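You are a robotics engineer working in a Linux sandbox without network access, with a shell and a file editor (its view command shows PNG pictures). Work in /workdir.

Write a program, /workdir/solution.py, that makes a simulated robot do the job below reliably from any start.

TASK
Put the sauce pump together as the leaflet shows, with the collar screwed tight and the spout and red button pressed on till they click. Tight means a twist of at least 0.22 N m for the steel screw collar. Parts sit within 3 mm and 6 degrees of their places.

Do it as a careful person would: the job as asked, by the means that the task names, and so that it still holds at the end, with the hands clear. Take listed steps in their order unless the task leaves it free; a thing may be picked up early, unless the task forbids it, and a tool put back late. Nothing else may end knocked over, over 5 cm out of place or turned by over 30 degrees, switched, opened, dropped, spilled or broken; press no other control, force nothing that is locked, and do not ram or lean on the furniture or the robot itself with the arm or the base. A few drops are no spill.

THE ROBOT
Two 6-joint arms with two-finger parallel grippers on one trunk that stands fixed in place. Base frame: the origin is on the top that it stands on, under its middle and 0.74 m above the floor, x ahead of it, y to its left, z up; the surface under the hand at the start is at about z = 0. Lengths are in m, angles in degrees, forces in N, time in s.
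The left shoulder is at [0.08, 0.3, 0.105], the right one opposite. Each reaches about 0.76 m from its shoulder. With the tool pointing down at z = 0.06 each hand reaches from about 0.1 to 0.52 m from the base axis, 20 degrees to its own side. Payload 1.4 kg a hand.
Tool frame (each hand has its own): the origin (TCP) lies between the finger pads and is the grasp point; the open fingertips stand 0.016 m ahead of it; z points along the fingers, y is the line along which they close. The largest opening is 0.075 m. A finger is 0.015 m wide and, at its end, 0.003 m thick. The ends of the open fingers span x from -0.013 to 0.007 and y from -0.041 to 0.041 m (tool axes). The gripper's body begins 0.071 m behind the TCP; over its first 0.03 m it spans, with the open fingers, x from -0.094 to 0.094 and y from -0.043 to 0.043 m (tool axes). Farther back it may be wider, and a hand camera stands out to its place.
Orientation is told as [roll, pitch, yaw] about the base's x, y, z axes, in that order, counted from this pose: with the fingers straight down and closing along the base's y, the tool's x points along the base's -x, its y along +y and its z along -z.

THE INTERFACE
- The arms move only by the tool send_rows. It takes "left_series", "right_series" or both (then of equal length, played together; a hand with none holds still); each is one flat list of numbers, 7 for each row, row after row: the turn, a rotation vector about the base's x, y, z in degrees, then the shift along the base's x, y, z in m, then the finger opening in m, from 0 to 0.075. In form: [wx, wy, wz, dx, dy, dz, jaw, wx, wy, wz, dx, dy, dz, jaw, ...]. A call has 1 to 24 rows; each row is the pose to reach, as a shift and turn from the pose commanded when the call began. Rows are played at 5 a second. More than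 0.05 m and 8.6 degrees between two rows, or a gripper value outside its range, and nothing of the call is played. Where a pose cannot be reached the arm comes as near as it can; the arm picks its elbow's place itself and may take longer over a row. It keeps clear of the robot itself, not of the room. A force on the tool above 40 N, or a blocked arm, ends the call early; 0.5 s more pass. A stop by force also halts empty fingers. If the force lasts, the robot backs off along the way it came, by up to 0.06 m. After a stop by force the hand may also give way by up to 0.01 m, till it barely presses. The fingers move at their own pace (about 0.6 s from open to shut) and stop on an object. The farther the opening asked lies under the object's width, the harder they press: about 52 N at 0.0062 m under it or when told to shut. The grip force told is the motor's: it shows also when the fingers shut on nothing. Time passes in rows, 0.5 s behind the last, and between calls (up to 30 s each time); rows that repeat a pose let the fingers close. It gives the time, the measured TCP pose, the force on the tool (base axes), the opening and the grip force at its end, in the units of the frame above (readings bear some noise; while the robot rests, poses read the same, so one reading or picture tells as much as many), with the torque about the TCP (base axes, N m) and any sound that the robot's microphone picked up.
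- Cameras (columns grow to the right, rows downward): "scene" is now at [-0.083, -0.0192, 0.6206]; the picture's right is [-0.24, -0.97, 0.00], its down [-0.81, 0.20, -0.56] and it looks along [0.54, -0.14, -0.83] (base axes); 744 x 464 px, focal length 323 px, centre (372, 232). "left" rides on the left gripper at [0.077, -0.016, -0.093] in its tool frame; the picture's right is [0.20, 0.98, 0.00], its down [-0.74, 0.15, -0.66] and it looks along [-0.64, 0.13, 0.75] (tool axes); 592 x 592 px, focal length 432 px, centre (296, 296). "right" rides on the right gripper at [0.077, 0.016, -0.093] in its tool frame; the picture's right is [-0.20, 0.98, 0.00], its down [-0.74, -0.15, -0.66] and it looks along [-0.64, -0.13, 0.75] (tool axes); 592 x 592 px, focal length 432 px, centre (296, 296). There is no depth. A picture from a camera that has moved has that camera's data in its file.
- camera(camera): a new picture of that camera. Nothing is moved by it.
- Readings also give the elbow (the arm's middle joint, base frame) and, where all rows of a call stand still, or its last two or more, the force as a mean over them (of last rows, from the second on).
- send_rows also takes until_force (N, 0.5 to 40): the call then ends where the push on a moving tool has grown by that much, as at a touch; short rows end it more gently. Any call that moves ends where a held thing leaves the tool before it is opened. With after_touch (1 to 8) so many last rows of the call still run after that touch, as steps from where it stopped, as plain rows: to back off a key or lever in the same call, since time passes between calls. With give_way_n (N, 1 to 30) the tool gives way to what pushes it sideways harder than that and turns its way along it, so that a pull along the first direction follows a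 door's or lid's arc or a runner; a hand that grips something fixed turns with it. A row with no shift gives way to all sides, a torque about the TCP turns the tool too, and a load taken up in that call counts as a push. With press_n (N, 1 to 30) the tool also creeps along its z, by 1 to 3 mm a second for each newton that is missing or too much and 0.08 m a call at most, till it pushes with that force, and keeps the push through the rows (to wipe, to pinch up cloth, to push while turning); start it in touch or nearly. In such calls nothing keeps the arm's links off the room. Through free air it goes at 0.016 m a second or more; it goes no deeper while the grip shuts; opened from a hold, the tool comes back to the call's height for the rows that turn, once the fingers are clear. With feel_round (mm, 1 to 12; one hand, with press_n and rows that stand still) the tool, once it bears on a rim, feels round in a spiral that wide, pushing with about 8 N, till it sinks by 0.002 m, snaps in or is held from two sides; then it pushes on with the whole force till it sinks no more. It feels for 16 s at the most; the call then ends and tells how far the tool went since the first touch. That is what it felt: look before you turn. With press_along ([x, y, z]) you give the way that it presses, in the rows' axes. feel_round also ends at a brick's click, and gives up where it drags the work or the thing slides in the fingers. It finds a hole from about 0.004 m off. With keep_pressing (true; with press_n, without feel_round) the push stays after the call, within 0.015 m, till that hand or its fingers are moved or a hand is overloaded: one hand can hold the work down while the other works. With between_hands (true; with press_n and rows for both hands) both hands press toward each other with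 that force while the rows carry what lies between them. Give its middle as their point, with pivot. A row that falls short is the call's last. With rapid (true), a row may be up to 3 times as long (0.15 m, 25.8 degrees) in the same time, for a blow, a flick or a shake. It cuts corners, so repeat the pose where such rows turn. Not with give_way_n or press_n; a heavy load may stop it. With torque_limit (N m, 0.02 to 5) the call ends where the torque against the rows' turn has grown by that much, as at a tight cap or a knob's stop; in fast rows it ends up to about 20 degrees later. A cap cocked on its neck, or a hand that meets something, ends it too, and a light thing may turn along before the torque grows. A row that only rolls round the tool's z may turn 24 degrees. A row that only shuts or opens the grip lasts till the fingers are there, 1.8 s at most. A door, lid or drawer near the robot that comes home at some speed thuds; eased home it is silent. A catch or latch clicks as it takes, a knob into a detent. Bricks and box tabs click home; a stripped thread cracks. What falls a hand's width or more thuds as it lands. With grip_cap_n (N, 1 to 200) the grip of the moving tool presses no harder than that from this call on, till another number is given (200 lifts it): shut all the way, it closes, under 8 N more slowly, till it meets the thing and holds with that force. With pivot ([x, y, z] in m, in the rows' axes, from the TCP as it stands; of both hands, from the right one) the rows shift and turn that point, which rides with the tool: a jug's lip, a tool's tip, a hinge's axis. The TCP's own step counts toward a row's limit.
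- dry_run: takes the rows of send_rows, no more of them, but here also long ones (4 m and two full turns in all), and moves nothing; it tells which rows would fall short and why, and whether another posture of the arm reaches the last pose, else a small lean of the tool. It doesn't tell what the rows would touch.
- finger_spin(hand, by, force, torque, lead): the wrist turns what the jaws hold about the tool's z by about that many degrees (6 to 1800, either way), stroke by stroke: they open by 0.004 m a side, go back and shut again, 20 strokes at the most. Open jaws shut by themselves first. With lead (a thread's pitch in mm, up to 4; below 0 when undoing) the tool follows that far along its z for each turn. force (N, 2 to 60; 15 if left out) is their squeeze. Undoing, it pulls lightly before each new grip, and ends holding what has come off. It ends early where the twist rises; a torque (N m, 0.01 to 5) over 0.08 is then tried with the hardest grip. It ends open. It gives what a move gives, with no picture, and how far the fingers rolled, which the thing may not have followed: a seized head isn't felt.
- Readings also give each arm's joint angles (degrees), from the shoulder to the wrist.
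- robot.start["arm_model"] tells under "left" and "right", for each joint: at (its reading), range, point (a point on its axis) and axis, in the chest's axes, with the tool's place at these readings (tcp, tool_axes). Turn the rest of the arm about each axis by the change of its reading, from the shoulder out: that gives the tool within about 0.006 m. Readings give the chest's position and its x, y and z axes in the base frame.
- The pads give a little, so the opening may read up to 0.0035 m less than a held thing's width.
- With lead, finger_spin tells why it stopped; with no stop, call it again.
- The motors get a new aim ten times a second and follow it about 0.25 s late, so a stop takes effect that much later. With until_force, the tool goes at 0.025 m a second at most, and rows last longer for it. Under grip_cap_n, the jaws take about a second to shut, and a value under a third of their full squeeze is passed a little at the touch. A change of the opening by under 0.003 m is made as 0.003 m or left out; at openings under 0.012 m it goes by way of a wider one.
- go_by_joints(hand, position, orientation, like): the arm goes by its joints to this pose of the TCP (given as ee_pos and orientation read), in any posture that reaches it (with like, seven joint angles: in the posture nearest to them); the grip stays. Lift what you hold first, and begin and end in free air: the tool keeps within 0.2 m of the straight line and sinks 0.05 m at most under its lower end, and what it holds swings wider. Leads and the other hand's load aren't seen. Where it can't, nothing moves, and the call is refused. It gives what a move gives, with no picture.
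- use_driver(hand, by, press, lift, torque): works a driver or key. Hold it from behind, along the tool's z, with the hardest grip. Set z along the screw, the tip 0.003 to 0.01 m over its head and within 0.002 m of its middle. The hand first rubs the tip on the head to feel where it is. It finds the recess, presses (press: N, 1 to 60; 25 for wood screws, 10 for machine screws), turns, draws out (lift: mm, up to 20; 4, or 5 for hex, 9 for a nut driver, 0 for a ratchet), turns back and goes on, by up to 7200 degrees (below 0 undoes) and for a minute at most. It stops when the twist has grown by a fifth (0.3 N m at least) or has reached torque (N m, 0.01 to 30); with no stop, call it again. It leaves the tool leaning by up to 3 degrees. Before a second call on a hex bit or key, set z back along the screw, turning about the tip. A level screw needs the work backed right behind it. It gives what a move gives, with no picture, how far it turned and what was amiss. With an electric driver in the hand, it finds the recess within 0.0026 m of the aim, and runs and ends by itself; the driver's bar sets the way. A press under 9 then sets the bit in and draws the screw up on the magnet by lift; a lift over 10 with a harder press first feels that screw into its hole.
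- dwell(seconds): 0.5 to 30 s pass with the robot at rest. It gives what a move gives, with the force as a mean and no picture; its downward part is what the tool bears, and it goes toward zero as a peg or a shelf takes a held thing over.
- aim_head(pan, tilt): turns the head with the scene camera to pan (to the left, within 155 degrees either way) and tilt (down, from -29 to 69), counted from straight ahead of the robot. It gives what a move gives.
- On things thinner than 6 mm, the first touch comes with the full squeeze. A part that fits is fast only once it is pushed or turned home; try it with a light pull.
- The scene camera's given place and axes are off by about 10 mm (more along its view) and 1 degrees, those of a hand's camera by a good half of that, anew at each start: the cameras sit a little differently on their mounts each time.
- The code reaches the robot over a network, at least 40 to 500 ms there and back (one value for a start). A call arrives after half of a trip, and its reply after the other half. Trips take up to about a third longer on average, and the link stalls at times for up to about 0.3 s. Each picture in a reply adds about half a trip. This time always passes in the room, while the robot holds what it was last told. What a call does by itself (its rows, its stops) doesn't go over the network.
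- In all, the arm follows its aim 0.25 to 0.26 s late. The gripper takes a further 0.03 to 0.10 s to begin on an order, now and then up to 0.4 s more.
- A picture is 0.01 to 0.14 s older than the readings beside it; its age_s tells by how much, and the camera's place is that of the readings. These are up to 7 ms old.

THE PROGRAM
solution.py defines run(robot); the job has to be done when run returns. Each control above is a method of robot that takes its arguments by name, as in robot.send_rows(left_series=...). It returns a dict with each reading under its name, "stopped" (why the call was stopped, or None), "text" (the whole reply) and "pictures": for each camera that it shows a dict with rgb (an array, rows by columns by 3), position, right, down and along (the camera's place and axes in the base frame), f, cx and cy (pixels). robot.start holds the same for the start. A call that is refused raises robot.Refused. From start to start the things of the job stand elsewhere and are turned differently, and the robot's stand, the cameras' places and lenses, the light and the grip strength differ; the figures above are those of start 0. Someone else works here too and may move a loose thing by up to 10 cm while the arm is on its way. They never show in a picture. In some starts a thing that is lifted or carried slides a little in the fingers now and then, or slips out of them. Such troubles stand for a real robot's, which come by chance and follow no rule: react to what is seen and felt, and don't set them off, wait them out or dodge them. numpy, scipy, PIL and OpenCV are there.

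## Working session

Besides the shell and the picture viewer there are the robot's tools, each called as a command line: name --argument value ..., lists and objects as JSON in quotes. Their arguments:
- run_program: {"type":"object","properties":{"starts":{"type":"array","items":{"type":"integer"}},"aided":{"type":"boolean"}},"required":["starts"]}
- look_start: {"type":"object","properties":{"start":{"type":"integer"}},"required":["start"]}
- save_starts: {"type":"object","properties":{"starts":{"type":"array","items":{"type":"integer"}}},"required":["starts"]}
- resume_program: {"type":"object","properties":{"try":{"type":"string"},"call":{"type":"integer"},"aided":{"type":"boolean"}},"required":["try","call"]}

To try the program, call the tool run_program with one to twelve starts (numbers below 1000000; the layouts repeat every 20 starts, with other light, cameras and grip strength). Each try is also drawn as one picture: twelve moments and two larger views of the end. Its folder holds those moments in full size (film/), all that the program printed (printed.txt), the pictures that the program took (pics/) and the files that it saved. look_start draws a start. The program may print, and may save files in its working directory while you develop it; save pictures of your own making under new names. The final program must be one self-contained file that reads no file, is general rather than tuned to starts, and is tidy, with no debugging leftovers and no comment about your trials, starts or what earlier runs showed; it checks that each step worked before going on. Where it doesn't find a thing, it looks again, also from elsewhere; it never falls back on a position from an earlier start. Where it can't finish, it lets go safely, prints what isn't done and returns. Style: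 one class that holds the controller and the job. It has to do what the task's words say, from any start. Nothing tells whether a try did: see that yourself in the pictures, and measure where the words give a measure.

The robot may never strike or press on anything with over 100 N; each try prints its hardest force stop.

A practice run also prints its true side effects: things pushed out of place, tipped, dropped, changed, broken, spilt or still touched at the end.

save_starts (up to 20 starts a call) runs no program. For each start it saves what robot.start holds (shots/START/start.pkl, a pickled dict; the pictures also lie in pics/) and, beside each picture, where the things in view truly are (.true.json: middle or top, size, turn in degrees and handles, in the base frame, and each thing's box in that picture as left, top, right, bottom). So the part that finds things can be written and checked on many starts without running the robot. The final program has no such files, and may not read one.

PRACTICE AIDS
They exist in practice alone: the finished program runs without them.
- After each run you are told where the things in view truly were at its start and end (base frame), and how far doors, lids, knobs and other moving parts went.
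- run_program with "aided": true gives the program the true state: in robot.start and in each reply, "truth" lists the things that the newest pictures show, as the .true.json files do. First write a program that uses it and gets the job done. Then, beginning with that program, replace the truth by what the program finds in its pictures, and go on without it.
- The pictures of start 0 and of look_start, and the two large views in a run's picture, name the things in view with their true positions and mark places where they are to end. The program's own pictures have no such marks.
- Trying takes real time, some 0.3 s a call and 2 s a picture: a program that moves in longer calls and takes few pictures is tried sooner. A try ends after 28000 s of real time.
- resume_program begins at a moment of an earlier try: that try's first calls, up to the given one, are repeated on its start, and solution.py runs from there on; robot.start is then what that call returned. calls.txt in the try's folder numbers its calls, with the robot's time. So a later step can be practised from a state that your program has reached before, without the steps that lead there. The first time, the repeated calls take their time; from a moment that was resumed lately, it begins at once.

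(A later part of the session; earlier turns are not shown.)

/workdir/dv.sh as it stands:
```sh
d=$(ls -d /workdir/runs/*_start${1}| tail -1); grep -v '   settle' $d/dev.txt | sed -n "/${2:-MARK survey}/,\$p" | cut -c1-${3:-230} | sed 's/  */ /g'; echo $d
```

```bash
cd /workdir && cat src/e_plan.py src/f_job.py
```

```text
    # ---- planning

    def hand_beads(self, hand, opening, spare=()):
        """Spheres that wrap a hand and its load, in the tool frame."""
        points = [finger_points(opening)]
        if self.load and self.load.hand == hand and self.load.name not in spare:
            points.append(carry(self.load.grip, np.vstack(skin(self.load.name))))
        heels = [beads((-0.048, y, -0.042), (-0.078, y, -0.064), 3, 0.013) for y in np.array([1, -1]) * (opening / 2 + 0.01)]
        return np.vstack([at_height(np.vstack(points), 0), body_beads(hand), *heels])

    def arm_beads(self, hand, joints, rigid):
        """Centres and radii of the spheres that wrap an arm beyond its shoulder, at each of these joint readings."""
        tools, ends = self.arm(hand, joints)
        centres = np.concatenate([carry(tools, rigid[:, :3]), link_beads(ends)[..., SHOULDER_BEADS:, :3]], -2)
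        return centres, np.r_[rigid[:, 3], LINK_RADII[SHOULDER_BEADS:]]

    def gaps(self, hand, joints, opening, spare=(), other=None):
        """At each of these joint readings, the least gap to the floor, to the things and the room, and to the robot.

        other holds the joint readings of the other arm, which is taken as parked without them.
        """
        centres, radii = self.arm_beads(hand, joints, self.hand_beads(hand, opening, spare))
        floor = (centres[..., 2] - radii - floor_under(self.things["board"], centres, -0.005)).min(1)
        gap = (np.minimum(0.66 - centres[..., 0], 0.56 - centres[..., 1]) - radii).min(1)
        for name in self.things.keys() - {"board", *spare}:
            local = carry(inv(self.things[name]), centres)
            near = (norm(local - middle(name), axis=-1) < size(name) + 0.09).any(0)
            gap = np.minimum(gap, (distance(name, local[:, near], name == "jar") - radii[near]).min(1, initial=9))
        idle, few = OTHER[hand], thinned(radii)
        other = self.solve(idle, stance(idle, *PARKED)) if other is None else other
        points, sizes = self.arm_beads(idle, other, self.hand_beads(idle, OPEN))
        trunk = beads(arm_foot(idle), arm_foot(idle) + 0.2 * Z, 7, 0.082)
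        robot = np.vstack([MAST, trunk, np.c_[points, sizes + 0.055][thinned(sizes)]])
        apart = (cdist(centres[:, few].reshape(-1, 3), robot[:, :3]) - robot[:, 3]).min(1)
        apart = (apart.reshape(len(centres), -1) - radii[few]).min(1)
        wide = self.hand_beads(hand, OPEN, spare)  # the robot guards itself against fingers that are wide open
        own = [own_gap(wide[thinned(wide[:, 3])], *posture) for posture in (forward(joints), self.arm(hand, joints))]
        steady = norm(forward(joints)[1][:, -2, :2], axis=1) - 0.04  # with its wrist over its foot the arm swings at random
        return np.array([floor, gap, np.min([apart, steady, np.min(own, 0) + self.daring], 0)])

    def ease(self, hand, tools, opening, spare=(), other=None):
        """How easily the hand takes each of a stack of tool poses, from 0 for not at all to 1."""
        joints = self.solve(hand, tools).reshape(-1, 6)
        ease = ramp(joint_room(joints), 1, 16)
        reached = np.flatnonzero(ease)
        for first in range(0, len(reached), 100):
            some = reached[first:first + 100]
            floor, *gaps = self.gaps(hand, joints[some], opening, spare, other)
            ease[some] = np.minimum(ease[some], ramp(np.min(gaps, 0), 0.001, 0.014) * (floor > 0))
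        return (ease * (1 - np.nan_to_num(np.abs(joints[:, 4:]).sum(1)) / 1500)).reshape(tools.shape[:-2])

    def crowding(self, hand, stops):
        """How crowded the way through these joint readings is: 0 with ample room, over 1 if it may touch something."""
        way = joint_way([self.joints(hand), *stops], 0.012)
        places = forward(way)[0][:, :3, 3]
        gaps = self.gaps(hand, way, self.opening[hand], other=self.joints(OTHER[hand]))
        need = np.minimum(gaps[:, :1] + 0.15 * norm(places - places[0], axis=1),
                          np.maximum(gaps[:, -1:], 0) + 0.15 * norm(places - places[-1], axis=1))
        touch = np.maximum(np.minimum(need - 0.01, [[0.012], [0.012], [0]]) - gaps, 0).sum()
        return 1 + touch if touch else max((np.minimum(need - 0.002, [[0.03], [0.03], [0.015]]) - gaps).max(), 0)

    def route(self, hand, goal, patience=0):
        """Joint readings by way of which the arm gets to a tool pose clear of everything, or None.

        Where no usual way is free, the best one is bent at random, so many times at the most.
        """
        ends = np.array([self.joints(hand), self.solve(hand, goal)])
        if joint_room(ends[1]) < 0:
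            return None
        above = np.clip(self.solve(hand, pose(0.12 * Z) @ np.array([self.tool(hand), goal])), JOINT_LOW, JOINT_HIGH)
        rises = [(self.solve(hand, stance(hand, *posture)) - ends) * (0, 1, 1, 1, 1, 0) for posture in (PARKED, TUCKED)]
        least, best = np.inf, None
        for rise, shares in product([*rises, np.nan_to_num(above - ends)], sorted(product((0, 0.2, 0.5, 1), repeat=2), key=sum)):
            stops = np.vstack([ends + rise * np.array(shares)[:, None], ends[1]])
            least, best = min((least, best), (self.crowding(hand, stops), stops), key=lambda way: way[0])
            if least == 0:
                return stops
        best = np.array([(ends[0] + best[0]) / 2, best[0], (best[0] + best[1]) / 2, *best[1:]])
        for _ in range(patience * (least > 1)):
            bend = np.outer([*self.chance.integers(2, size=4), 0], self.chance.normal(size=6)) * self.chance.choice((3, 8, 20))
            stops = np.clip(best + bend, JOINT_LOW, JOINT_HIGH)
            least, best = min((least, best), (self.crowding(hand, stops), stops), key=lambda way: way[0])
            if least < 0.005:
                break
        return best if least < 1 else None

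    def seats(self, name):
        """The poses that a part may have on the jar, at the height of the jar's foot."""
        return self.things["jar"] @ turned(Z, np.arange(0, 360, PERIOD.get(name, 10)))

    def seat_ease(self, hand, name, seats, held):
        """How easily the hand brings a part, held like this, down into each of these seats."""
        heights = np.stack(np.broadcast_arrays(entry(name) + HOVER, release_height(name, held)), -1)
        tools = seats[..., None, :, :] @ pose(heights[..., None] * Z) @ held[..., None, :, :]
        return self.ease(hand, tools, gape(name), (name, *self.built[1:])).min(-1) * ~by_nozzle(held)

    def seating(self, hand, name):
        """How easily the hand seats a part, for each of its holds."""
        grid, liking = holds(name)
        if name == "ball":
            return self.seat_ease(hand, name, self.seats(name), BALL_HOLD).max() * liking
        seats = self.seats(name)[:, None, None] if name in PERIOD else self.things["jar"]
        return self.seat_ease(hand, name, seats, grid).max(0) * liking

    def approaches(self, hand, name, tools):
        """Two tool poses from which to come to each of these holds on a part, along the fingers or from above, and their ease."""
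        starts = np.array([tools @ BACK_OFF, LIFT @ LIFT @ tools])
        return starts, np.minimum(self.ease(hand, starts, gape(name), (name,)).T, (1, 0.4)).T

    def handling(self, hand, name, tools, wish):
        """How easily the hand takes a part, or sets it down, at each of these tool poses that is wished for."""
        spare = (name, "rest") if name == "ball" else (name,)
        ease = np.minimum(wish, ramp(np.abs(tools[..., 2, 1]), 0.75, 0.1) * (tools[..., 2, 2] < -0.2))
        for missed in (tool for side, tool in self.misses if side == hand):
            unlike = np.maximum(norm((tools - missed)[..., :3, 3], axis=-1) / 0.04, norm(tools - missed, axis=(-2, -1)))
            ease = ease * (0.4 + 0.6 * ramp(unlike, 0.3, 1))
        for step in (tools, LIFT @ tools):
            ease[ease > 0] = np.minimum(ease[ease > 0], self.ease(hand, step[ease > 0], gape(name), spare))
        ease[ease > 0] = np.minimum(ease[ease > 0], self.approaches(hand, name, tools[ease > 0])[1].max(0))
        return ease * (1 - 0.3 * ramp(norm(tools[..., :3, 3].mean(axis=(0, 1)) - arm_foot(hand)), 0.35, 0.65))

    def grasps(self, name, frame, wishes):
        """The ways to take a part from this pose: hand, pose and the merit of each hold, given each hand's wishes."""
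        return [(hand, start, self.handling(hand, name, start @ holds(name)[0], wishes[hand]))
                for hand, start in product(SIDE, alike(name, frame))]

    def best_grasp(self, name, grasps, worth=1, stopover=None):
        """The best hold among these ways to take a part."""
        hand, start, merits = max(grasps, key=lambda grasp: grasp[2].max())
        best = np.unravel_index(merits.argmax(), merits.shape)
        return SimpleNamespace(merit=merits[best] * worth, hand=hand, start=start, hold=holds(name)[0][best], stopover=stopover)

    def stopovers(self, name, near, toppled=False):
        """Poses in which a part may be set down on free parts of the board, the best places first."""
        board = self.things["board"]
        places = carry(board, square(0.01, 32))
        places = places[floor_under(board, places, 0.065 if name == "jar" else 0.045) > 0]
        others = np.vstack([carry(frame, np.vstack(skin(other))) for other, frame in self.things.items()
                            if other not in (name, "board")])
        room = cdist(places[:, :2], others[:, :2]).min(1) - {"jar": 0.07, "lid": 0.075}.get(name, 0.025)
        score = np.minimum(room, 0.02 if name == "jar" else 0.07) * 2 - norm(places[:, :2] - near, axis=1)
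        for _ in range(6):
            place = places[score.argmax()]
            score[norm(places - place, axis=1) < 0.06] = -9
            for attitude in attitudes(name, board, place, 30, toppled):
                frame = pose(place - carry(attitude, middle(name)) * (1, 1, 0)) @ attitude
                level = slant(frame) < 1 or slant(frame) > 80
                if level and min(distance(name, carry(inv(frame), others))) > 0.008:
                    yield frame

    def access(self, jar):
        """How little the pump, standing in this pose, would cramp the arms and keep them from the parts: 1 at best."""
        things, merits = self.things, [3 * (norm(jar[:2, 3] - arm_foot(hand)[:2]) - 0.15) for hand in SIDE]
        for name in things.keys() & PARTS.keys() - {"jar"}:
            self.things = {other: things[other] for other in (name, *LANDMARKS)}
            self.things |= {other: jar @ pose(PARTS[other].seat * Z) for other in list(PARTS)[:list(PARTS).index(name)]}
            merits.append(self.best_grasp(name, self.grasps(name, things[name], dict.fromkeys(SIDE, holds(name)[1]))).merit)
        self.things = things
        return np.prod(0.3 + 0.7 * ramp(np.array(merits), 0, 0.5))

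    def best_way(self, name):
        """The best way to take a part: for its seat, or else for a stopover from which it can be taken for its seat."""
        frame, best = self.things[name], SimpleNamespace(merit=0)
        if name != "jar":
            seating = {hand: self.seating(hand, name) for hand in SIDE}
            best = self.best_grasp(name, self.grasps(name, frame, seating))
        if best.merit < 0.5 and name != "ball":
            taking = self.grasps(name, frame, dict.fromkeys(SIDE, holds(name)[1]))
            limit = min(0.5, 0.69 * self.best_grasp(name, taking).merit)
            for stopover in self.stopovers(name, WORK_PLACE if name == "jar" else (0.32, np.clip(frame[1, 3], -0.2, 0.2))):
                if best.merit >= limit:
                    break
                there = [(hand, start, self.handling(hand, name, stopover @ holds(name)[0], merits)) for hand, start, merits in taking]
                option = self.best_grasp(name, there, 0.7, stopover)
                if option.merit > best.merit and name == "jar":
                    option.merit *= self.access(stopover)
                elif option.merit > best.merit:
                    option.merit = min(option.merit, self.best_grasp(name, self.grasps(name, stopover, seating), 0.7).merit)
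                best = max(best, option, key=lambda way: way.merit)
        return best

    def righting(self, name):
        """The best way to take a toppled part and set it down so far turned that it drops onto its foot, or else its side."""
        frame, grid, best = self.things[name], righting_holds(name), SimpleNamespace(merit=0)
        starts = frame @ turned(Z, [0] if name == "spout" else np.arange(0, 360, 15))
        tilts = np.outer([90] if slant(frame) > 120 else [5, 15, 25, 35], (1, -1)).ravel()
        ends = np.array(list(self.stopovers(name, (0.32, np.clip(frame[1, 3], -0.2, 0.2)))))
        ends = ends if name == "spout" else ends[:, None] @ turned(Z, np.arange(0, 360, 30))
        ends = laid(name, (ends[..., None, :, :] @ turned(Y, tilts)).reshape(-1, 4, 4), BOARD_TOP)
        for hand in SIDE:
            tools = starts[:, None] @ grid
            taking = self.handling(hand, name, tools, np.abs(tools[..., 2, 1]) < 0.15)
            for index in np.flatnonzero(taking.max(0) > best.merit):
                steps = [ends @ grid[index] @ step for step in (np.eye(4), BACK_OFF)]
                ease = self.ease(hand, np.array(steps), min(span(name, grid[index]) + 0.03, OPEN), (name,)).min(0)
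                merits = np.minimum(ease, taking[:, index].max()) * (1 - slant(ends) / 200)
                if merits.max() > best.merit:
                    best = SimpleNamespace(merit=merits.max(), hand=hand, start=starts[taking[:, index].argmax()],
                                           hold=grid[index], stopover=ends[merits.argmax()])
        return best

    def plan(self, name):
        """How to take a part. Where there is no good way, the hand dares nearer to its arm, which the robot guards itself."""
        for self.daring in (0, 0.005, 0.01):
            best = self.righting(name) if name in TOPPLED and slant(self.things[name]) > 60 else self.best_way(name)
            if best.merit > 0.08:
                break
        if best.merit <= 0:
            self.refute(name, self.things[name])
            raise RuntimeError(f"no hand can get at the {name}")
        return best

    # ---- skills

    def travel(self, hand, goal):
        """Bring the tool to a pose through free air."""
        self.trim[hand] = self.calibrated[hand]
        stops = self.route(hand, goal, 300)
        if stops is None: self.goal = goal; self.mark('noway')  # dev
        if stops is None or self.play(hand, stops):
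            raise RuntimeError(f"the {hand} hand finds no free way")

    def park(self, *hands):
        """Bring these hands out of the way, in whichever order is free."""
        away = [hand for hand in hands if norm((self.tool(hand) - stance(hand, *PARKED))[:3, 3]) > 0.02]
        for hand in sorted(away, key=lambda hand: self.route(hand, stance(hand, *PARKED)) is None):
            self.travel(hand, stance(hand, *PARKED))

    def withdraw(self, hand):
        """Take the open hand away from what lies between its fingers."""
        tool = self.tool(hand)
        up = tool[2, :3] * (1, 0, 1)  # in the plane of the fingers
        goals = tool @ pose([0.025 * up - 0.035 * Z, -0.06 * Z, 0.05 * up])
        ease = self.ease(hand, goals, self.opening[hand], other=self.joints(OTHER[hand]))
        if ease.any():
            self.glide(hand, goals[np.minimum(ease, 0.6).argmax()], 0.012)

    def grip(self, hand, opening, force=200):
        """Open or shut the fingers where they are, with this force at the most. Tells how far apart they end."""
        self.opening[hand] = opening
        self.act("send_rows", **{hand + "_series": [0, 0, 0, 0, 0, 0, opening] * 2}, grip_cap_n=force)
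        return self.reading[hand + "_width"]

    def raise_arms(self):
        """Lift both hands straight up from the table, park them, and point the head at the work place."""
        for hand in SIDE:
            place = self.tool(hand)[:3, 3]
            rising = pose(place + np.linspace(0.02, 0.11, 5)[:, None] * Z, tool_turn(0, [1, 4, 10, 16, 22]))
            self.play(hand, np.minimum(self.solve(hand, rising), JOINT_HIGH - 2))
            self.play(hand, [self.solve(hand, stance(hand, *PARKED))])
        self.act("aim_head", pan=0, tilt=55)

    def survey(self):
        """Calibrate the arms and cameras by views from well above the table, and find the things."""
        views = []
        for hand in SIDE:
            self.mount[hand] = find_mount(self.look(hand), self.told_mount[hand], self.reading[hand + "_width"])[0]
            for swing, *numbers in SURVEY:
                self.play(hand, [self.solve(hand, stance(hand, swing - 3 * self.failures, *numbers))])
                views.append(self.look(hand))
            self.play(hand, [self.solve(hand, stance(hand, *PARKED))])
        scene = self.look("scene")
        if not (self.find_board(scene) and self.find("lid", [scene]) and self.find("jar", [scene]) and self.calibrate(scene, views)):
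            self.things = {}
            raise RuntimeError("the work place isn't as expected")
        for name in FINDING_ORDER:
            self.find(name, [scene, *views])
        for name in FINDING_ORDER:
            if name not in self.things and not any(self.find(name, [view, scene], least=CLEAR) for view in views):
                self.seek(name)
        self.seek("ball")
        self.snap([scene, views[0], views[3]], 'survey')  # dev
        self.mark('survey')  # dev

    def lookouts(self):
        """Views of the table from one place after another, each with one from the head."""
        self.park(*SIDE)
        yield [self.look("scene")]
        for hand in SIDE:
            for swing, *numbers in LOOKOUTS:
                goal = stance(hand, swing - 4 * (self.failures % 4), *numbers)
                if self.route(hand, goal) is not None:
                    self.travel(hand, goal)
                    view = self.look(hand)
                    self.register(view)
                    yield [view, self.look("scene")]
            self.park(hand)

    def seek(self, name):
        """Look for a thing till it shows clearly, or else go by its best faint sighting. Tells whether it was found."""
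        if name == "ball" and "rest" in self.things and self.credible(name, pose(0.01 * Z) @ self.things["rest"]):
            self.things[name] = pose(0.01 * Z) @ self.things["rest"]
            return True
        best = 0, None
        for views in self.lookouts():
            weight = self.find(name, views, least=5)
            if weight > CLEAR:
                return True
            best = max(best, (weight, self.things.pop(name, None)), key=lambda sighting: sighting[0])
        if best[0]:
            self.things[name] = best[1]
        else:
            self.refuted.pop(name, None)
        return name in self.things

    def confirm(self, name, hand):
        """Measure a part's pose with the hand close to it. Tells whether the part and all else are as planned for."""
        view, scene, planned = self.look(hand), self.look("scene"), self.things[name]
        if self.review([scene]):
            return False
        self.register(view)
        starts = {}, self.search([view], [name], {name: self.freedom(name) / 3}, 3)
        self.fit([view], [name], (8, 5, 3, 3), {hand: DRIFT_SPREAD / 4}, starts)
        fitted, share = self.things[name], self.shows([view], [name])[0]
        self.say('seen', round(share, 2), (fitted - planned)[:3, 3] * 1000, (self.trim[hand] - self.calibrated[hand]) * np.r_[[1] * 6, [1000] * 3])  # dev
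        self.snap([view], 'take_' + name)  # dev
        if share < 0.6:
            found = self.find(name, [view, scene], fitted)
            if found and not same_place(name, fitted, self.things[name]):
                return False
            if not found and share < 0.38:
                self.refute(name, planned)
                self.find(name, [view, scene], least=CLEAR)
                return False
            self.things[name] = fitted
        return same_place(name, planned, fitted, 2.5)
```

```bash
cd /workdir && cat src/g_parts.py src/h_job.py
```

```text
    def take(self, name):
        """Pick a part up. Tells the stopover at which to set it down again, or None if it can go to its seat."""
        for _ in range(5):
            if name not in self.things and not self.seek(name):
                raise RuntimeError(f"the {name} can't be found")
            plan = self.plan(name)
            hand, self.things[name] = plan.hand, plan.start
            self.say('take', name, hand, round(plan.merit, 2), 'lean', round(180 - slant(plan.hold)), plan.stopover is not None and plan.stopover[:2, 3] * 100)  # dev
            self.park(OTHER[hand])
            self.opening[hand] = gape(name)
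            self.misses.append((hand, plan.start @ plan.hold))  # till the part is gripped, or the plan outdated
            starts, ease = self.approaches(hand, name, plan.start @ plan.hold)
            self.travel(hand, starts[ease.argmax()])
            if self.confirm(name, hand):
                break
            if name in self.things:
                self.misses.pop()
        else:
            raise RuntimeError(f"the {name} doesn't show clearly")
        goal = self.things[name] @ plan.hold
        there = self.settle(hand, goal @ pose(-0.008 * Z), within=BLOCKED, step=0.015) < BLOCKED \
            and self.settle(hand, goal, within=0.0012) < 0.004
        width = self.grip(hand, 0, 15 if name == "ball" else 200) if there else 1
        self.tell(hand, 'shut')  # dev
        if abs(width + 0.0015 - span(name, plan.hold)) > 0.004:
            self.grip(hand, gape(name))
            self.withdraw(hand)
            if width < 0.003 and name != "jar":
                self.refute(name, self.things[name])
            raise RuntimeError(f"the {hand} hand missed the {name}")
        self.misses.pop()
        grip = inv(self.tool(hand)) @ self.things.pop(name)
        grip[1, 3] -= carry(grip, plan.hold[:3, 3])[1]
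        if name == "ball":
            grip = pose(carry(grip, middle(name)), BALL_HOLD[:3, :3].T) @ pose(-middle(name))
        self.load = SimpleNamespace(hand=hand, name=name, width=width, grip=grip)
        self.glide(hand, LIFT @ self.tool(hand), 0.012)
        return plan.stopover

    def let_go(self, frame):
        """Open the hand, which leaves its part in this pose, and take it away."""
        load, self.load = self.load, None
        self.things[load.name] = frame
        self.grip(load.hand, min(gape(load.name), load.width + 0.032))
        self.withdraw(load.hand)

    def set_down(self, frame):
        """Carry the held part to a pose on the board and leave it there."""
        hand, goal = self.load.hand, frame @ inv(self.load.grip)
        self.travel(hand, LIFT @ goal)
        self.glide(hand, pose(0.006 * Z) @ goal, 0.01)
        self.glide(hand, pose(-0.002 * Z) @ goal, 0.003)
        self.tell(hand, 'down')  # dev
        self.relax(hand, max(-self.reading[hand + "_contact_force"][2], 0))
        self.tell(hand, 'relaxed')  # dev
        self.let_go(frame)

    def watch(self, hand, spot, other):
        """Have the idle hand look at a spot from the side, clear of the other arm at these joint readings. Tells whether it can."""
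        azimuth, lean, far = np.array(list(product(np.arange(-120, 130, 10), (30, 40, 50), (0.24, 0.27, 0.3, 0.34)))).T
        turns = tool_turn(azimuth, lean)
        tools = pose(spot, turns) @ pose(-carry(self.mount[hand], far[:, None] * unit((0, -0.25, 1))))
        across = np.abs(np.sin(np.radians(azimuth - bearing(self.arm(OTHER[hand], other[0])[0][:3, 2]))))
        ease = np.minimum.reduce([self.ease(hand, tools @ pose(0.015 * Z), OPEN, other=joints) for joints in other])
        merit = ease * (0.3 + across) * (0.6 - far) * (1 - np.abs(lean - 40) / 200)
        self.opening[hand] = OPEN
        for best in np.argsort(-merit)[:min(20, np.count_nonzero(merit))]:
            if self.route(hand, tools[best]) is not None:
                self.say('watch', hand, np.round(ease[best], 2), azimuth[best], lean[best], far[best], across[best].round(2))  # dev
                self.travel(hand, tools[best])
                return True
        return False

    def bring(self):
        """Carry the held part over the pump, with the idle hand or else the head looking on."""
        hand, name, held = self.load.hand, self.load.name, inv(self.load.grip)
        for _ in range(3):
            seats = self.seats(name)
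            ease = self.seat_ease(hand, name, seats, held)
            if not ease.any():
                raise RuntimeError(f"the {hand} hand can't bring the {name} to its seat")
            heights = np.array([entry(name) + HOVER, release_height(name, held)])
            tools = seats[:, None] @ pose(heights[:, None] * Z) @ held
            tools = tools[(ease * (1 - np.nan_to_num(np.abs(self.solve(hand, tools[:, 0])[:, 4:]).sum(-1)) / 500)).argmax()]
            self.park(OTHER[hand])
            self.travel(hand, tools[0])
            jar = self.things["jar"]
            watched = self.watch(OTHER[hand], carry(jar, (entry(name) + 0.01) * Z), self.solve(hand, tools))
            self.onlookers = hand, OTHER[hand] if watched else "scene"
            self.review([self.look("scene")])
            if same_place("jar", jar, self.things["jar"], 2):
                break

    def held(self):
        """The pose of the held part on the jar."""
        return inv(self.things["jar"]) @ self.tool(self.load.hand) @ self.load.grip

    def aim(self, height, shift=np.zeros(3), tip=np.zeros(3)):
        """The tool pose that holds the part over its base, with its foot at this height on the jar."""
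        name, jar = self.load.name, self.things["jar"]
        mouth = carry(inv(jar) @ self.things[PARTS[name].base], 2 * middle(PARTS[name].base))
        yaw = bearing(self.held()[:3, 0])
        yaw -= wrapped(yaw, PERIOD[name]) if name in PERIOD else 0
        upright = pose((*mouth[:2], height), spin(Z, yaw))
        return jar @ nudged(upright, np.r_[shift, tip], HOLLOW.get(name, 0) * Z) @ inv(self.load.grip)

    def sight(self, first):
        """Fit the held part, the pump and both hands' poses to a picture from each side."""
        name, views = self.load.name, [self.look(camera) for camera in self.onlookers]
        before = self.load.grip, self.things['jar'], self.tool(self.load.hand)  # dev
        if first:
            for view in views:
                if view.camera in SIDE and np.array_equal(self.trim[view.camera], self.calibrated[view.camera]):
                    self.register(view)
            starts = {}, *(self.search(views, [name], {name: self.freedom(name)}, 3) for _ in range(2))
            self.fit(views, [name], (10, 7, 5, 3), {}, starts)
        share = self.fit_pump(views, [name])
        self.say('sight', 'grip', (self.load.grip - before[0])[:3, 3] * 1000, vector_of(self.load.grip @ inv(before[0])), 'jar', (self.things['jar'] - before[1])[:2, 3] * 1000, 'tool', (self.tool(self.load.hand) - before[2])[:3, 3] * 1000, np.array([[100 * self.shows([v], n)[0] for v in views] for n in ([name], [PARTS[name].base], self.built)]).ravel().astype(int), 'at', self.held()[:3, 3] * 1000)  # dev
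        self.snap(views, 'sight_' + name)  # dev
        if share < 0.4 or first and name != "ball" and self.shows(views, [name])[0] < 0.3:
            raise RuntimeError(f"the {name} doesn't show over the pump")

    def steer(self, *aim):
        """Bring the held part to an aim over its base, by looking and correcting."""
        hand = self.load.hand
        for count in range(4):
            self.sight(count == 0)
            goal = self.aim(*aim)
            miss = ((goal - self.tool(hand)) @ self.load.grip)[:3, 3]
            if norm(miss[:2]) < 0.0008 and abs(miss[2]) < 0.002:
                break
            self.settle(hand, goal, self.load.grip[:3, 3])

    def lower(self, aims, step, force=0):
        """Take the held part through these aims, in touch. Tells the height that its foot gets to."""
        hand = self.load.hand
        self.press(hand, self.line(hand, [self.tool(hand), *(self.aim(*aim) for aim in aims)], step), self.load.grip[:3, 3], force)
        self.tell(hand, 'lower ' + str(self.held()[:3, 3] * 1000) + str(self.held()[:2, 2] * 57.3))  # dev
        return self.held()[2, 3]

    def insert(self):
        """Start the held part into or onto its base: tipped so that one edge leads, then pushed across and set upright."""
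        hand, name = self.load.hand, self.load.name
        top, touch = entry(name), entry(name) - HOLLOW.get(name, 0)
        angle, rise = (4, 0.007) if name == "lid" else (7, 0.004)
        for turn in (0, 110, 220, 330):
            side = spin(Z, turn) @ unit((inv(self.things["jar"]) @ self.tool(hand))[:3, 2] * (-1, -1, 0))
            side = np.sign(side) * (1, 1, 0) if name == "lid" else side
            shift, tip = 0.0025 * side * (-1 if PARTS[name].base in ("piston", "spout") else 1), angle * unit(np.cross(Z, side))
            self.steer(top + rise, -shift, tip)
            dip = (touch - 0.003, -shift, tip), (touch - 0.005, shift, tip), (touch - 0.007, shift), (touch - 0.01,)
            if self.lower([(touch + rise, -shift, tip), *dip], 0.002) < touch - (0.0035 if name in ("lid", "button") else 0.0055):
                return
            self.glide(hand, self.aim(top + 0.01), 0.01)
        raise RuntimeError(f"the {name} won't go into its place")

    def push_home(self):
        """Press the held part down ever harder till it clicks."""
        hand, name, clicks = self.load.hand, self.load.name, self.clicks
        joints, point = self.solve(hand, self.aim(PARTS[name].seat)[None]), self.load.grip[:3, 3]
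        for force in (6, 12, 16, 20, 25, 30, 35):
            self.press(hand, joints.repeat(3, 0), point, force)
            self.tell(hand, f'push {force} {self.held()[:3, 3] * 1000}')  # dev
            if self.clicks > clicks:
                break
        self.relax(hand)
        if self.clicks == clicks:
            raise RuntimeError(f"the {name} doesn't click")

    def inspect(self, name):
        """Look at a part that has just been let go, and count it as loose if it isn't in its place."""
        views = [self.look(camera) for camera in self.onlookers]
        self.fit_pump(views, [], {name: SEAT_SPREAD})
        self.read_label(views)
        (share, count), frame = self.shows(views, [name]), inv(self.things["jar"]) @ self.things[name]
        self.say('inspect', name, round(share, 2), count, frame[:3, 3] * 1000, slant(frame).round(1), 'label', round(self.label_vote, 2))  # dev
        self.snap(views, 'inspect_' + name)  # dev
        missing = count > 30 and share < 0.3
        astray = share > 0.5 and (abs(frame[2, 3] - PARTS[name].seat) > 0.0028 or slant(frame) > (2.5 if name == "lid" else 6))
        if missing or astray:
            self.built.remove(name)
            if missing:
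                del self.things[name]
            raise RuntimeError(f"the {name} isn't in its place")

    def sink(self, depth):
        """Lower the held part till its foot is at this height; where it catches, try again a little to each side."""
        for side in (0 * X, X, -X, Y, -Y):
            goal = depth, 0.002 * side
            height = self.lower([(self.held()[2, 3], 0.002 * side), goal], 0.004)
            if 0.004 < height - depth < 0.01:  # it may be only the joints' friction that holds it back
                height = self.lower([goal], 0.004, 3)
                self.relax(self.load.hand)
            if height < depth + 0.005:
                return
            self.lower([(height + 0.005,)], 0.005)
        raise RuntimeError(f"the {self.load.name} is stuck above its place")

    def seat(self):
        """Put the held part, which hangs over the pump, into its place and let it go."""
        hand, name = self.load.hand, self.load.name
        height = PARTS[name].seat + THREAD * (name == "collar")
        depth = max(height - 0.0015, release_height(name, inv(self.load.grip)) * (name in ("ball", *SLENDER)))
        if name == "ball":
            self.steer(depth + 0.005)
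        else:
            self.insert()
        if name == "collar":
            self.steer(entry("ball") + 0.005)
        if name in ("spout", "button"):
            self.push_home()
        else:
            self.sink(depth)
        held = inv(self.load.grip)
        self.built.append(name)
        self.let_go(self.aim(height) @ self.load.grip)
        if name in ("lid", "barrel", "piston"):
            self.inspect(name)
        if name == "spout":
            self.align(hand, held)

    def align(self, hand, held):
        """See that the seated spout points to the label's side; where it doesn't, take it like this again and turn it."""
        for _ in range(4):
            views, spreads = [self.look(camera) for camera in self.onlookers], {"spout": np.r_[np.zeros(5), 4]}
            self.fit(views, ["spout"], (5, 3), spreads, [{}, self.search(views, ["spout"], spreads, 2, 100)])
            self.fit_pump(views, [], {"spout": SEAT_SPREAD / 2})
            spout, point = self.things["spout"], inv(held)[:3, 3]
            miss = bearing((inv(self.things["jar"]) @ spout)[:3, 0])
            self.say('align', round(miss, 1), round(self.shows(views, ['spout'])[0], 2), (inv(self.things['jar']) @ spout)[:3, 3] * 1000)  # dev
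            self.snap(views, 'align')  # dev
            if abs(miss) < 2.5:
                return
            self.glide(hand, spout @ held @ pose(-0.008 * Z), 0.015)
            self.settle(hand, spout @ held)
            self.grip(hand, 0)
            self.things["spout"] = spout @ turned(Z, -miss)
            self.press(hand, self.line(hand, [spout @ held, self.things["spout"] @ held], 0.005, 2), point)
            self.grip(hand, gape("spout"))
            self.withdraw(hand)
        print("The spout doesn't point straight to the label's side.")

    def stroke(self):
        """The hand that can turn the collar farthest at a time, and its holds along that clockwise stroke."""
        (grid, liking), options = holds("collar"), []
        grid, liking = grid[:, ::3], liking[:, ::3]
        for hand in SIDE:
            tools = pose(self.things["collar"][:3, 3]) @ grid
            ease = np.minimum(*(self.ease(hand, step, OPEN, ("collar",)) for step in (tools, tools @ BACK_OFF)))
            for count in range(4, 13):
                merit = np.min([np.roll(ease, step, 0) for step in range(count)], 0) * liking ** 3 * count
                first, kind = np.unravel_index(merit.argmax(), merit.shape)
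                options.append((merit.max(), hand, grid[first - np.arange(count), kind]))
        merit, hand, stroke = max(options, key=lambda option: option[0])
        self.say('stroke', hand, round(merit, 1), len(stroke), round(180 - slant(stroke[0])))  # dev
        if merit <= 0:
            raise RuntimeError("no hand can turn the collar")
        return hand, stroke

    def twist(self, hand, tools):
        """Turn the gripped collar along these tool poses, row by row once it resists. Tells whether it has come tight.

        Bearing down keeps the jar from turning along, up to a twist that is still safe for the thread.
        """
        point, joints = carry(inv(tools[0]), self.things["collar"][:3, 3]), self.line(hand, tools, 0.005, 4)
        self.press(hand, joints[:1].repeat(2, 0), point, 9)
        self.tell(hand, 'idle')  # dev
        if self.reading[hand + "_wrist_torque"][2] < TIGHT / 2:
            self.press(hand, joints, point, 9, torque_limit=TIGHT / 2)
            self.tell(hand, 'twist')  # dev
        twists = [0, 0]
        for row in joints[norm(joints - self.joints(hand), axis=1).argmin() + 1:]:
            self.press(hand, row[None].repeat(2, 0), point, 12)
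            twists.append(self.reading[hand + "_wrist_torque"][2])
            if min(twists[-2:]) > TIGHT:
                break
        if twists[2:]: self.say('steps', np.round(np.array(twists[2:]) * 100))  # dev
        self.relax(hand)
        return min(twists[-2:]) > TIGHT

    def screw(self):
        """Screw the collar down stroke by stroke till it is tight."""
        hand, stroke = self.stroke()
        self.park(OTHER[hand])
        self.opening[hand], tight = OPEN, False
        self.travel(hand, pose(self.things["collar"][:3, 3]) @ stroke[0] @ BACK_OFF)
        self.register(self.look(hand))
        for _ in range(30):
            view = self.look(hand)
            self.find_pump([view], 0.002, 4)
            self.fit_pump([view], [], dict.fromkeys(self.built, np.zeros(6)) | {"collar": np.r_[0.001 * Z, 0, 0, 0]})
            above = (inv(self.things["jar"]) @ self.things["collar"])[2, 3] - PARTS["collar"].seat
            self.say('screw', round(self.shows([view], self.built)[0], 2), round(self.shows([view], ['collar'])[0], 2), round(above * 1000, 1), self.things['jar'][:2, 3] * 1000, round(bearing(self.things['jar'][:3, 0]), 1))  # dev
            self.snap([view], 'screw')  # dev
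            if self.shows([view], ["collar"])[0] < 0.35:
                break
            tools = pose(self.things["collar"][:3, 3]) @ stroke
            self.settle(hand, tools[0], within=0.0012)
            self.grip(hand, 0)
            try:
                tight = self.twist(hand, tools)
            finally:
                self.grip(hand, OPEN)
            self.things["collar"] = pose(-min(above, PITCH * len(stroke) / 36) * Z) @ self.things["collar"]
            if tight:
                break
            self.play(hand, self.solve(hand, tools[::-1]))
        self.withdraw(hand)
        self.park(hand)
        self.find_pump([self.look("scene")], 0.005, 15)
        if not tight or above > THREAD / 2:
            raise RuntimeError("the collar isn't screwed home")

    def stand_jar(self):
        """See that the jar stands level and well on the board, where both hands can work on it."""
        for count in range(4):
            jar = self.things.get("jar")
            if jar is not None and slant(jar) < 2 and board_edge(self.things["board"], jar[:3, 3])[0] > 0.032 \
                    and (count or self.failures or norm(jar[:2, 3] - WORK_PLACE) < 0.16):
                self.built.append("jar")
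                return
            self.set_down(self.take("jar"))
            self.park(*SIDE)
            self.find("jar", [self.look("scene")])
        raise RuntimeError("the jar doesn't stand well")

    def add(self, name):
        """Do what is left of one step of the leaflet."""
        if not self.things:
            self.survey()
        if name == "jar":
            self.stand_jar()
        for _ in range(4):
            if name not in self.built:
                stopover = None if self.load else self.take(name)
                if stopover is None:
                    self.bring()
                    self.seat()
                else:
                    self.set_down(stopover)
                    if name in TOPPLED and slant(stopover) > 1:
                        del self.things[name]
        if name not in self.built:
            raise RuntimeError(f"no hold suits the {name}")
        if name == "collar":
            self.screw()

    def put_aside(self):
        """Set the held part down wherever there is room, upright if that can be."""
        hand, name, held = self.load.hand, self.load.name, inv(self.load.grip)
        frames = np.array(list(self.stopovers(name, self.tool(hand)[:2, 3], True))).reshape(-1, 4, 4)
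        ease = np.minimum(*(self.ease(hand, frames @ held @ step, gape(name), (name,)) for step in (np.eye(4), BACK_OFF)))
        if not ease.any():
            raise RuntimeError(f"there is no place for the {name}")
        self.set_down(frames[(ease * np.where(slant(frames) < 1, 1, 0.5 if name in SLENDER else 0.01)).argmax()])

    def lift_off(self):
        """Lift the held part off the pump, if it is over it."""
        if self.built and norm(self.held()[:2, 3]) < 0.02:
            self.glide(self.load.hand, self.aim(entry(self.load.name) + HOVER), 0.01)

    def recover(self):
        """Get clear after a trouble, and see what has changed."""
        if self.load:
            self.lift_off()
        self.park(*SIDE)
        self.review([self.look("scene")])
        if self.load and (self.failures > 1 or self.load.name == "jar"):
            self.put_aside()

    def leave(self):
        """Put down what is still held, and take the hands out of the way."""
        if self.load:
            self.lift_off()
            self.put_aside()
        self.park(*SIDE)

    def persist(self, name, step):
        """Try one step of the job till it is done. Tells whether it is."""
        for self.failures in range(8):
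            try:
                if self.failures:
                    self.recover()
                step()
                self.mark(name)  # dev
                return True
            except (RuntimeError, ValueError, LookupError, self.robot.Refused) as trouble:
                print(f"Trouble with the {name}: {trouble}")
                self.say('TROUBLE', name, trouble, '' if isinstance(trouble, RuntimeError) else __import__('traceback').format_exc())  # dev
                self.mark(f'trouble_{self.robot.n}')  # dev
        return False

    def build(self):
        """Do the whole job, and leave the hands empty and clear."""
        self.raise_arms()
        left = list(PARTS)
        while left and self.persist(left[0], partial(self.add, left[0])):
            left.pop(0)
        if not self.persist("hands", self.leave):
            left.append("getting the hands clear")
        print("Not done: " + ", ".join(left) if left else "The pump is put together.")


def run(robot):
    PumpBuilder(robot).build()
```

```bash
cd /workdir && for s in 122 130; do sh dv.sh $s 'MARK jar' 150 | grep -v -e relaxed -e ' 0 False' -e ' seen ' | sed 's/ T \[.*\] w/ w/' | head -64; done
```

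```text
[26 34s] MARK jar wall 57 cpu 21 mem 505
[26 34s] take button right 0.83 lean 35 [39.4 -8.6]
[32 66s] shut tcp [ 466.2 -188.6 28.4] F [-0.1 -0.7 1. ] w 38.7 g 60 | 
[36 75s] down tcp [380.6 -78.7 44.5] F [0.1 0.1 3. ] w 38.7 g 59 | 
[41 83s] TRUE button [0.386, -0.082, 0.032] yaw -119.0 tilt 90 [0.008, 0.057]
[42 83s] find button scene 25 [394.5 -88.3 32.3]
[42 83s] TOPPLE cannot topple
[42 83s] MARK toppled_button wall 103 cpu 25 mem 505
[42 83s] take button right 0.85 lean 40 [40.4 -9.6]
[48 98s] shut tcp [381.5 -81.2 39.1] F [-0.6 -0.9 0.3] w 38.5 g 60 | 
[49 99s] TRUE button [0.387, -0.082, 0.054] yaw -118.0 tilt 90 [0.03, 0.078]
[53 109s] down tcp [401.2 -93.5 33.2] F [0.1 1. 1.3] w 38.5 g 60 | 
[59 120s] find button scene 22 [390. -96.5 32.3]
[59 120s] take button right 0.17 lean 90 [30.4 -3.6]
[62 126s] find button right 117 [407.4 -99.4 12. ]
[62 126s] take button right 0.9 lean 45 False
[69 138s] shut tcp [404. -97.7 30.2] F [-0.1 0.3 0.6] w 38.7 g 60 | 
[70 140s] TRUE button [0.405, -0.098, 0.041] yaw 135.0 tilt 1 [0.033, 0.049]
[73 144s] down tcp [401.2 -84.3 31.6] F [-0.2 0.6 2. ] w 38.7 g 60 | 
[78 152s] TRUE button [0.405, -0.085, 0.02] yaw 135.0 tilt 0 [0.012, 0.027]
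[78 152s] take collar right 0.92 lean 30 [ 42.4 -16.6]
[84 165s] shut tcp [ 373.3 -204.5 32.5] F [-0.1 -0.2 0.8] w 47.8 g 60 | 
[89 176s] down tcp [ 416.1 -184.6 42.1] F [-0.2 -0.1 1.1] w 47.8 g 59 | 
[94 183s] TRUE collar [0.414, -0.176, 0.037] yaw 150.0 tilt 90 [0.006, 0.067]
[95 183s] find collar scene 14 [ 422.1 -166. 36.6]
[107 211s] find collar left 11 [435. 311.8 36.6]
[110 221s] find collar left 7 [494.1 -97.7 24.6]
[116 236s] find collar left 18 [360.8 269.7 36.6]
[132 272s] find collar right 25 [462.9 144.5 14.4]
[132 272s] TOPPLE cannot topple
[132 272s] MARK toppled_collar wall 323 cpu 86 mem 505
[132 272s] take collar left 0.67 lean 50 False
[136 285s] find collar scene 9 [157.3 341.8 24.6]
[138 296s] find collar scene 11 [ 411. -189.3 36.6]
[150 322s] find collar left 12 [435.9 312.8 36.6]
[153 333s] find collar left 17 [ 408.2 -189.2 36.6]
[159 351s] find collar left 20 [359.6 270.4 36.6]
[175 390s] find collar right 10 [471.5 83.1 10.3]
[181 407s] find collar right 54 [ 408.2 -188.1 36.6]
[181 407s] take collar right 0.46 lean 95 [ 39.4 -20.6]
[187 421s] shut tcp [ 413.1 -179.3 48.1] F [0.5 0.1 0.9] w 47.8 g 59 | 
[188 423s] TRUE collar [0.416, -0.175, 0.058] yaw 151.0 tilt 90 [0.028, 0.088]
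[191 429s] down tcp [ 392.3 -208.7 38.7] F [-1. -0.8 -0.4] w 47.8 g 60 | 
[196 436s] find collar scene 24 [ 393.3 -216.1 12. ]
[196 436s] take collar right 0.95 lean 40 False
[202 450s] shut tcp [ 389.4 -215.5 31.4] F [-0.6 -0.4 0.2] w 47.5 g 60 | 
[203 452s] TRUE collar [0.39, -0.213, 0.048] yaw 74.0 tilt 180 [0.034, 0.061]
[206 456s] down tcp [ 391.1 -216.9 31.3] F [ 0.9 -0.5 -0.4] w 47.5 g 60 | 
[211 464s] TRUE collar [0.393, -0.215, 0.025] yaw 75.0 tilt 180 [0.012, 0.038]
[211 464s] take spout right 0.96 lean 16 [ 28.4 -17.6]
[217 474s] shut tcp [ 289.6 -147.8 42.4] F [ 0.1 -0.3 0.5] w 8.3 g 59 | 
[222 486s] down tcp [ 329.3 -201.3 40.5] F [-0.5 -0.2 0.9] w 8.3 g 59 | 
[227 494s] TRUE spout [0.319, -0.197, 0.023] yaw 9.0 tilt 90 [0.0, 0.046]
[228 494s] find spout scene 36 [ 286.6 -186.3 28.8]
[228 494s] TOPPLE cannot topple
[228 494s] MARK toppled_spout wall 599 cpu 172 mem 505
[228 494s] take spout right 0.83 lean 86 [ 28.4 -16.6]
[234 507s] shut tcp [ 330.6 -199.9 31.8] F [0.6 0. 0.4] w 8.0 g 60 | 
[235 508s] TRUE spout [0.318, -0.197, 0.048] yaw 9.0 tilt 90 [0.025, 0.071]
[238 516s] down tcp [ 305.2 -129.8 41.6] F [-0.7 0.8 1.5] w 8.0 g 60 | 
[243 524s] find spout scene 41 [ 284. -165.2 12. ]
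[243 524s] take spout left 0.78 lean 35 False
[251 541s] shut tcp [ 284.5 -162.1 30.6] F [0.1 0. 0.8] w 30.7 g 60 | 
[252 542s] TRUE spout [0.302, -0.138, 0.051] yaw 143.0 tilt 1 [0.033, 0.068]
[26 33s] MARK jar wall 61 cpu 24 mem 522
[26 33s] take button right 0.93 lean 40 [ 31.2 -14.9]
[37 72s] shut tcp [ 225.3 -148.2 32. ] F [ 3.3 -6.8 23.6] w 55.4 g 0 | stops so far: 1, the hardest at 40 N stopped in row 1 (rig
[39 75s] TOPPLE the right hand missed the button
[39 75s] MARK toppled_button wall 92 cpu 27 mem 522
[39 75s] take button right 0.95 lean 35 False
[46 88s] shut tcp [ 224.1 -144.3 30. ] F [ 0.6 -0.4 0.5] w 38.9 g 50 | stops so far: 1, the hardest at 40 N
[47 89s] TRUE button [0.221, -0.139, 0.043] yaw -34.0 tilt 0 [0.036, 0.051]
[47 89s] TROUBLE there is no place for the button
[94 155s] TROUBLE the button can't be found
[96 155s] TRUE button [0.324, -0.296, 0.341] yaw -112.0 tilt 19 [0.326, 0.357]
[96 155s] take collar right 0.92 lean 40 [ 27.2 -25.9]
[102 165s] shut tcp [ 371.1 -234.5 31.7] F [-0.3 -0.1 0.1] w 48.1 g 50 | stops so far: 1, the hardest at 40 N
[107 176s] down tcp [ 264.5 -276.2 46.6] F [-3. 0.3 7.6] w 48.1 g 50 | stops so far: 1, the hardest at 40 N
[113 186s] TRUE collar [0.25, -0.304, 0.025] yaw 45.0 tilt 180 [0.012, 0.038]
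[114 186s] find collar scene 33 [ 252.6 -305.4 12. ]
[114 186s] TOPPLE cannot topple
[114 186s] MARK toppled_collar wall 244 cpu 48 mem 522
[114 186s] take collar right 0.95 lean 35 False
[120 201s] shut tcp [ 249.5 -302.9 31.4] F [ 0.1 -0.2 0.7] w 47.7 g 50 | stops so far: 1, the hardest at 40 N
[121 202s] TRUE collar [0.248, -0.303, 0.049] yaw 45.0 tilt 180 [0.036, 0.062]
[124 207s] down tcp [ 377.9 -247.8 32.3] F [-2.3 -0.2 3.1] w 47.7 g 50 | stops so far: 1, the hardest at 40 N
[129 214s] TRUE collar [0.381, -0.248, 0.025] yaw 44.0 tilt 180 [0.012, 0.038]
[129 214s] take spout right 0.94 lean 0 [ 29.2 -16.9]
[135 226s] shut tcp [ 313.3 -392.3 43.5] F [ 0.2 -0.2 0.4] w 8.1 g 50 | stops so far: 1, the hardest at 40 N
[139 235s] down tcp [ 320.1 -216.7 41.5] F [-0.6 -0.3 1.5] w 8.1 g 50 | stops so far: 1, the hardest at 40 N
[144 243s] TRUE spout [0.313, -0.206, 0.023] yaw -26.0 tilt 90 [0.0, 0.046]
[145 243s] find spout scene 37 [ 295. -176.2 28.8]
[145 243s] TOPPLE cannot topple
[145 243s] MARK toppled_spout wall 303 cpu 58 mem 522
[145 243s] take spout right 0.71 lean 85 [ 34.2 -20.9]
[151 257s] shut tcp [ 325.8 -215.6 33.5] F [ 0.5 -0.1 0.9] w 8.1 g 50 | stops so far: 1, the hardest at 40 N
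[152 259s] TRUE spout [0.313, -0.205, 0.046] yaw -28.0 tilt 90 [0.023, 0.069]
[156 268s] down tcp [ 345.4 -162.8 46.3] F [-1.5 -1.7 1.6] w 8.1 g 50 | stops so far: 1, the hardest at 40 N
[161 276s] find spout scene 44 [ 336.3 -206.4 12. ]
[161 276s] take spout right 0.62 lean 30 False
[167 292s] shut tcp [ 333.9 -204. 31.6] F [0.1 0.4 1.6] w 30.8 g 50 | stops so far: 1, the hardest at 40 N
[168 293s] TRUE spout [0.332, -0.175, 0.053] yaw -177.0 tilt 0 [0.036, 0.07]
[171 300s] down tcp [ 290. -169.9 31.1] F [-0.6 0.7 1.1] w 30.8 g 50 | stops so far: 1, the hardest at 40 N
[176 308s] TRUE spout [0.261, -0.168, 0.029] yaw -88.0 tilt 0 [0.012, 0.046]
[177 308s] TRUE jar [0.31, -0.01, 0.068] yaw -90.0 tilt 0 [0.012, 0.124]
[177 308s] TRUE lid [0.424, 0.192, 0.029] yaw -107.0 tilt 0 [0.012, 0.046]
[177 308s] TRUE barrel [0.448, 0.306, 0.065] yaw 61.0 tilt 0 [0.012, 0.117]
[177 308s] TRUE ball [0.265, 0.14, 0.03] yaw -90.0 tilt 0 [0.022, 0.038]
[177 308s] TRUE spring [0.214, 0.07, 0.04] yaw 158.0 tilt 0 [0.012, 0.067]
[177 308s] TRUE piston [0.455, 0.041, 0.052] yaw 158.0 tilt 0 [0.012, 0.092]
[177 308s] TRUE collar [0.381, -0.248, 0.025] yaw 44.0 tilt 180 [0.012, 0.038]
[177 308s] TRUE spout [0.261, -0.168, 0.029] yaw -88.0 tilt 0 [0.012, 0.046]
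[177 308s] TRUE button [0.328, -0.298, 0.02] yaw -114.0 tilt 0 [0.012, 0.027]
[177 308s] END wall 369 cpu 67 mem 522
/workdir/runs/040_start130
```

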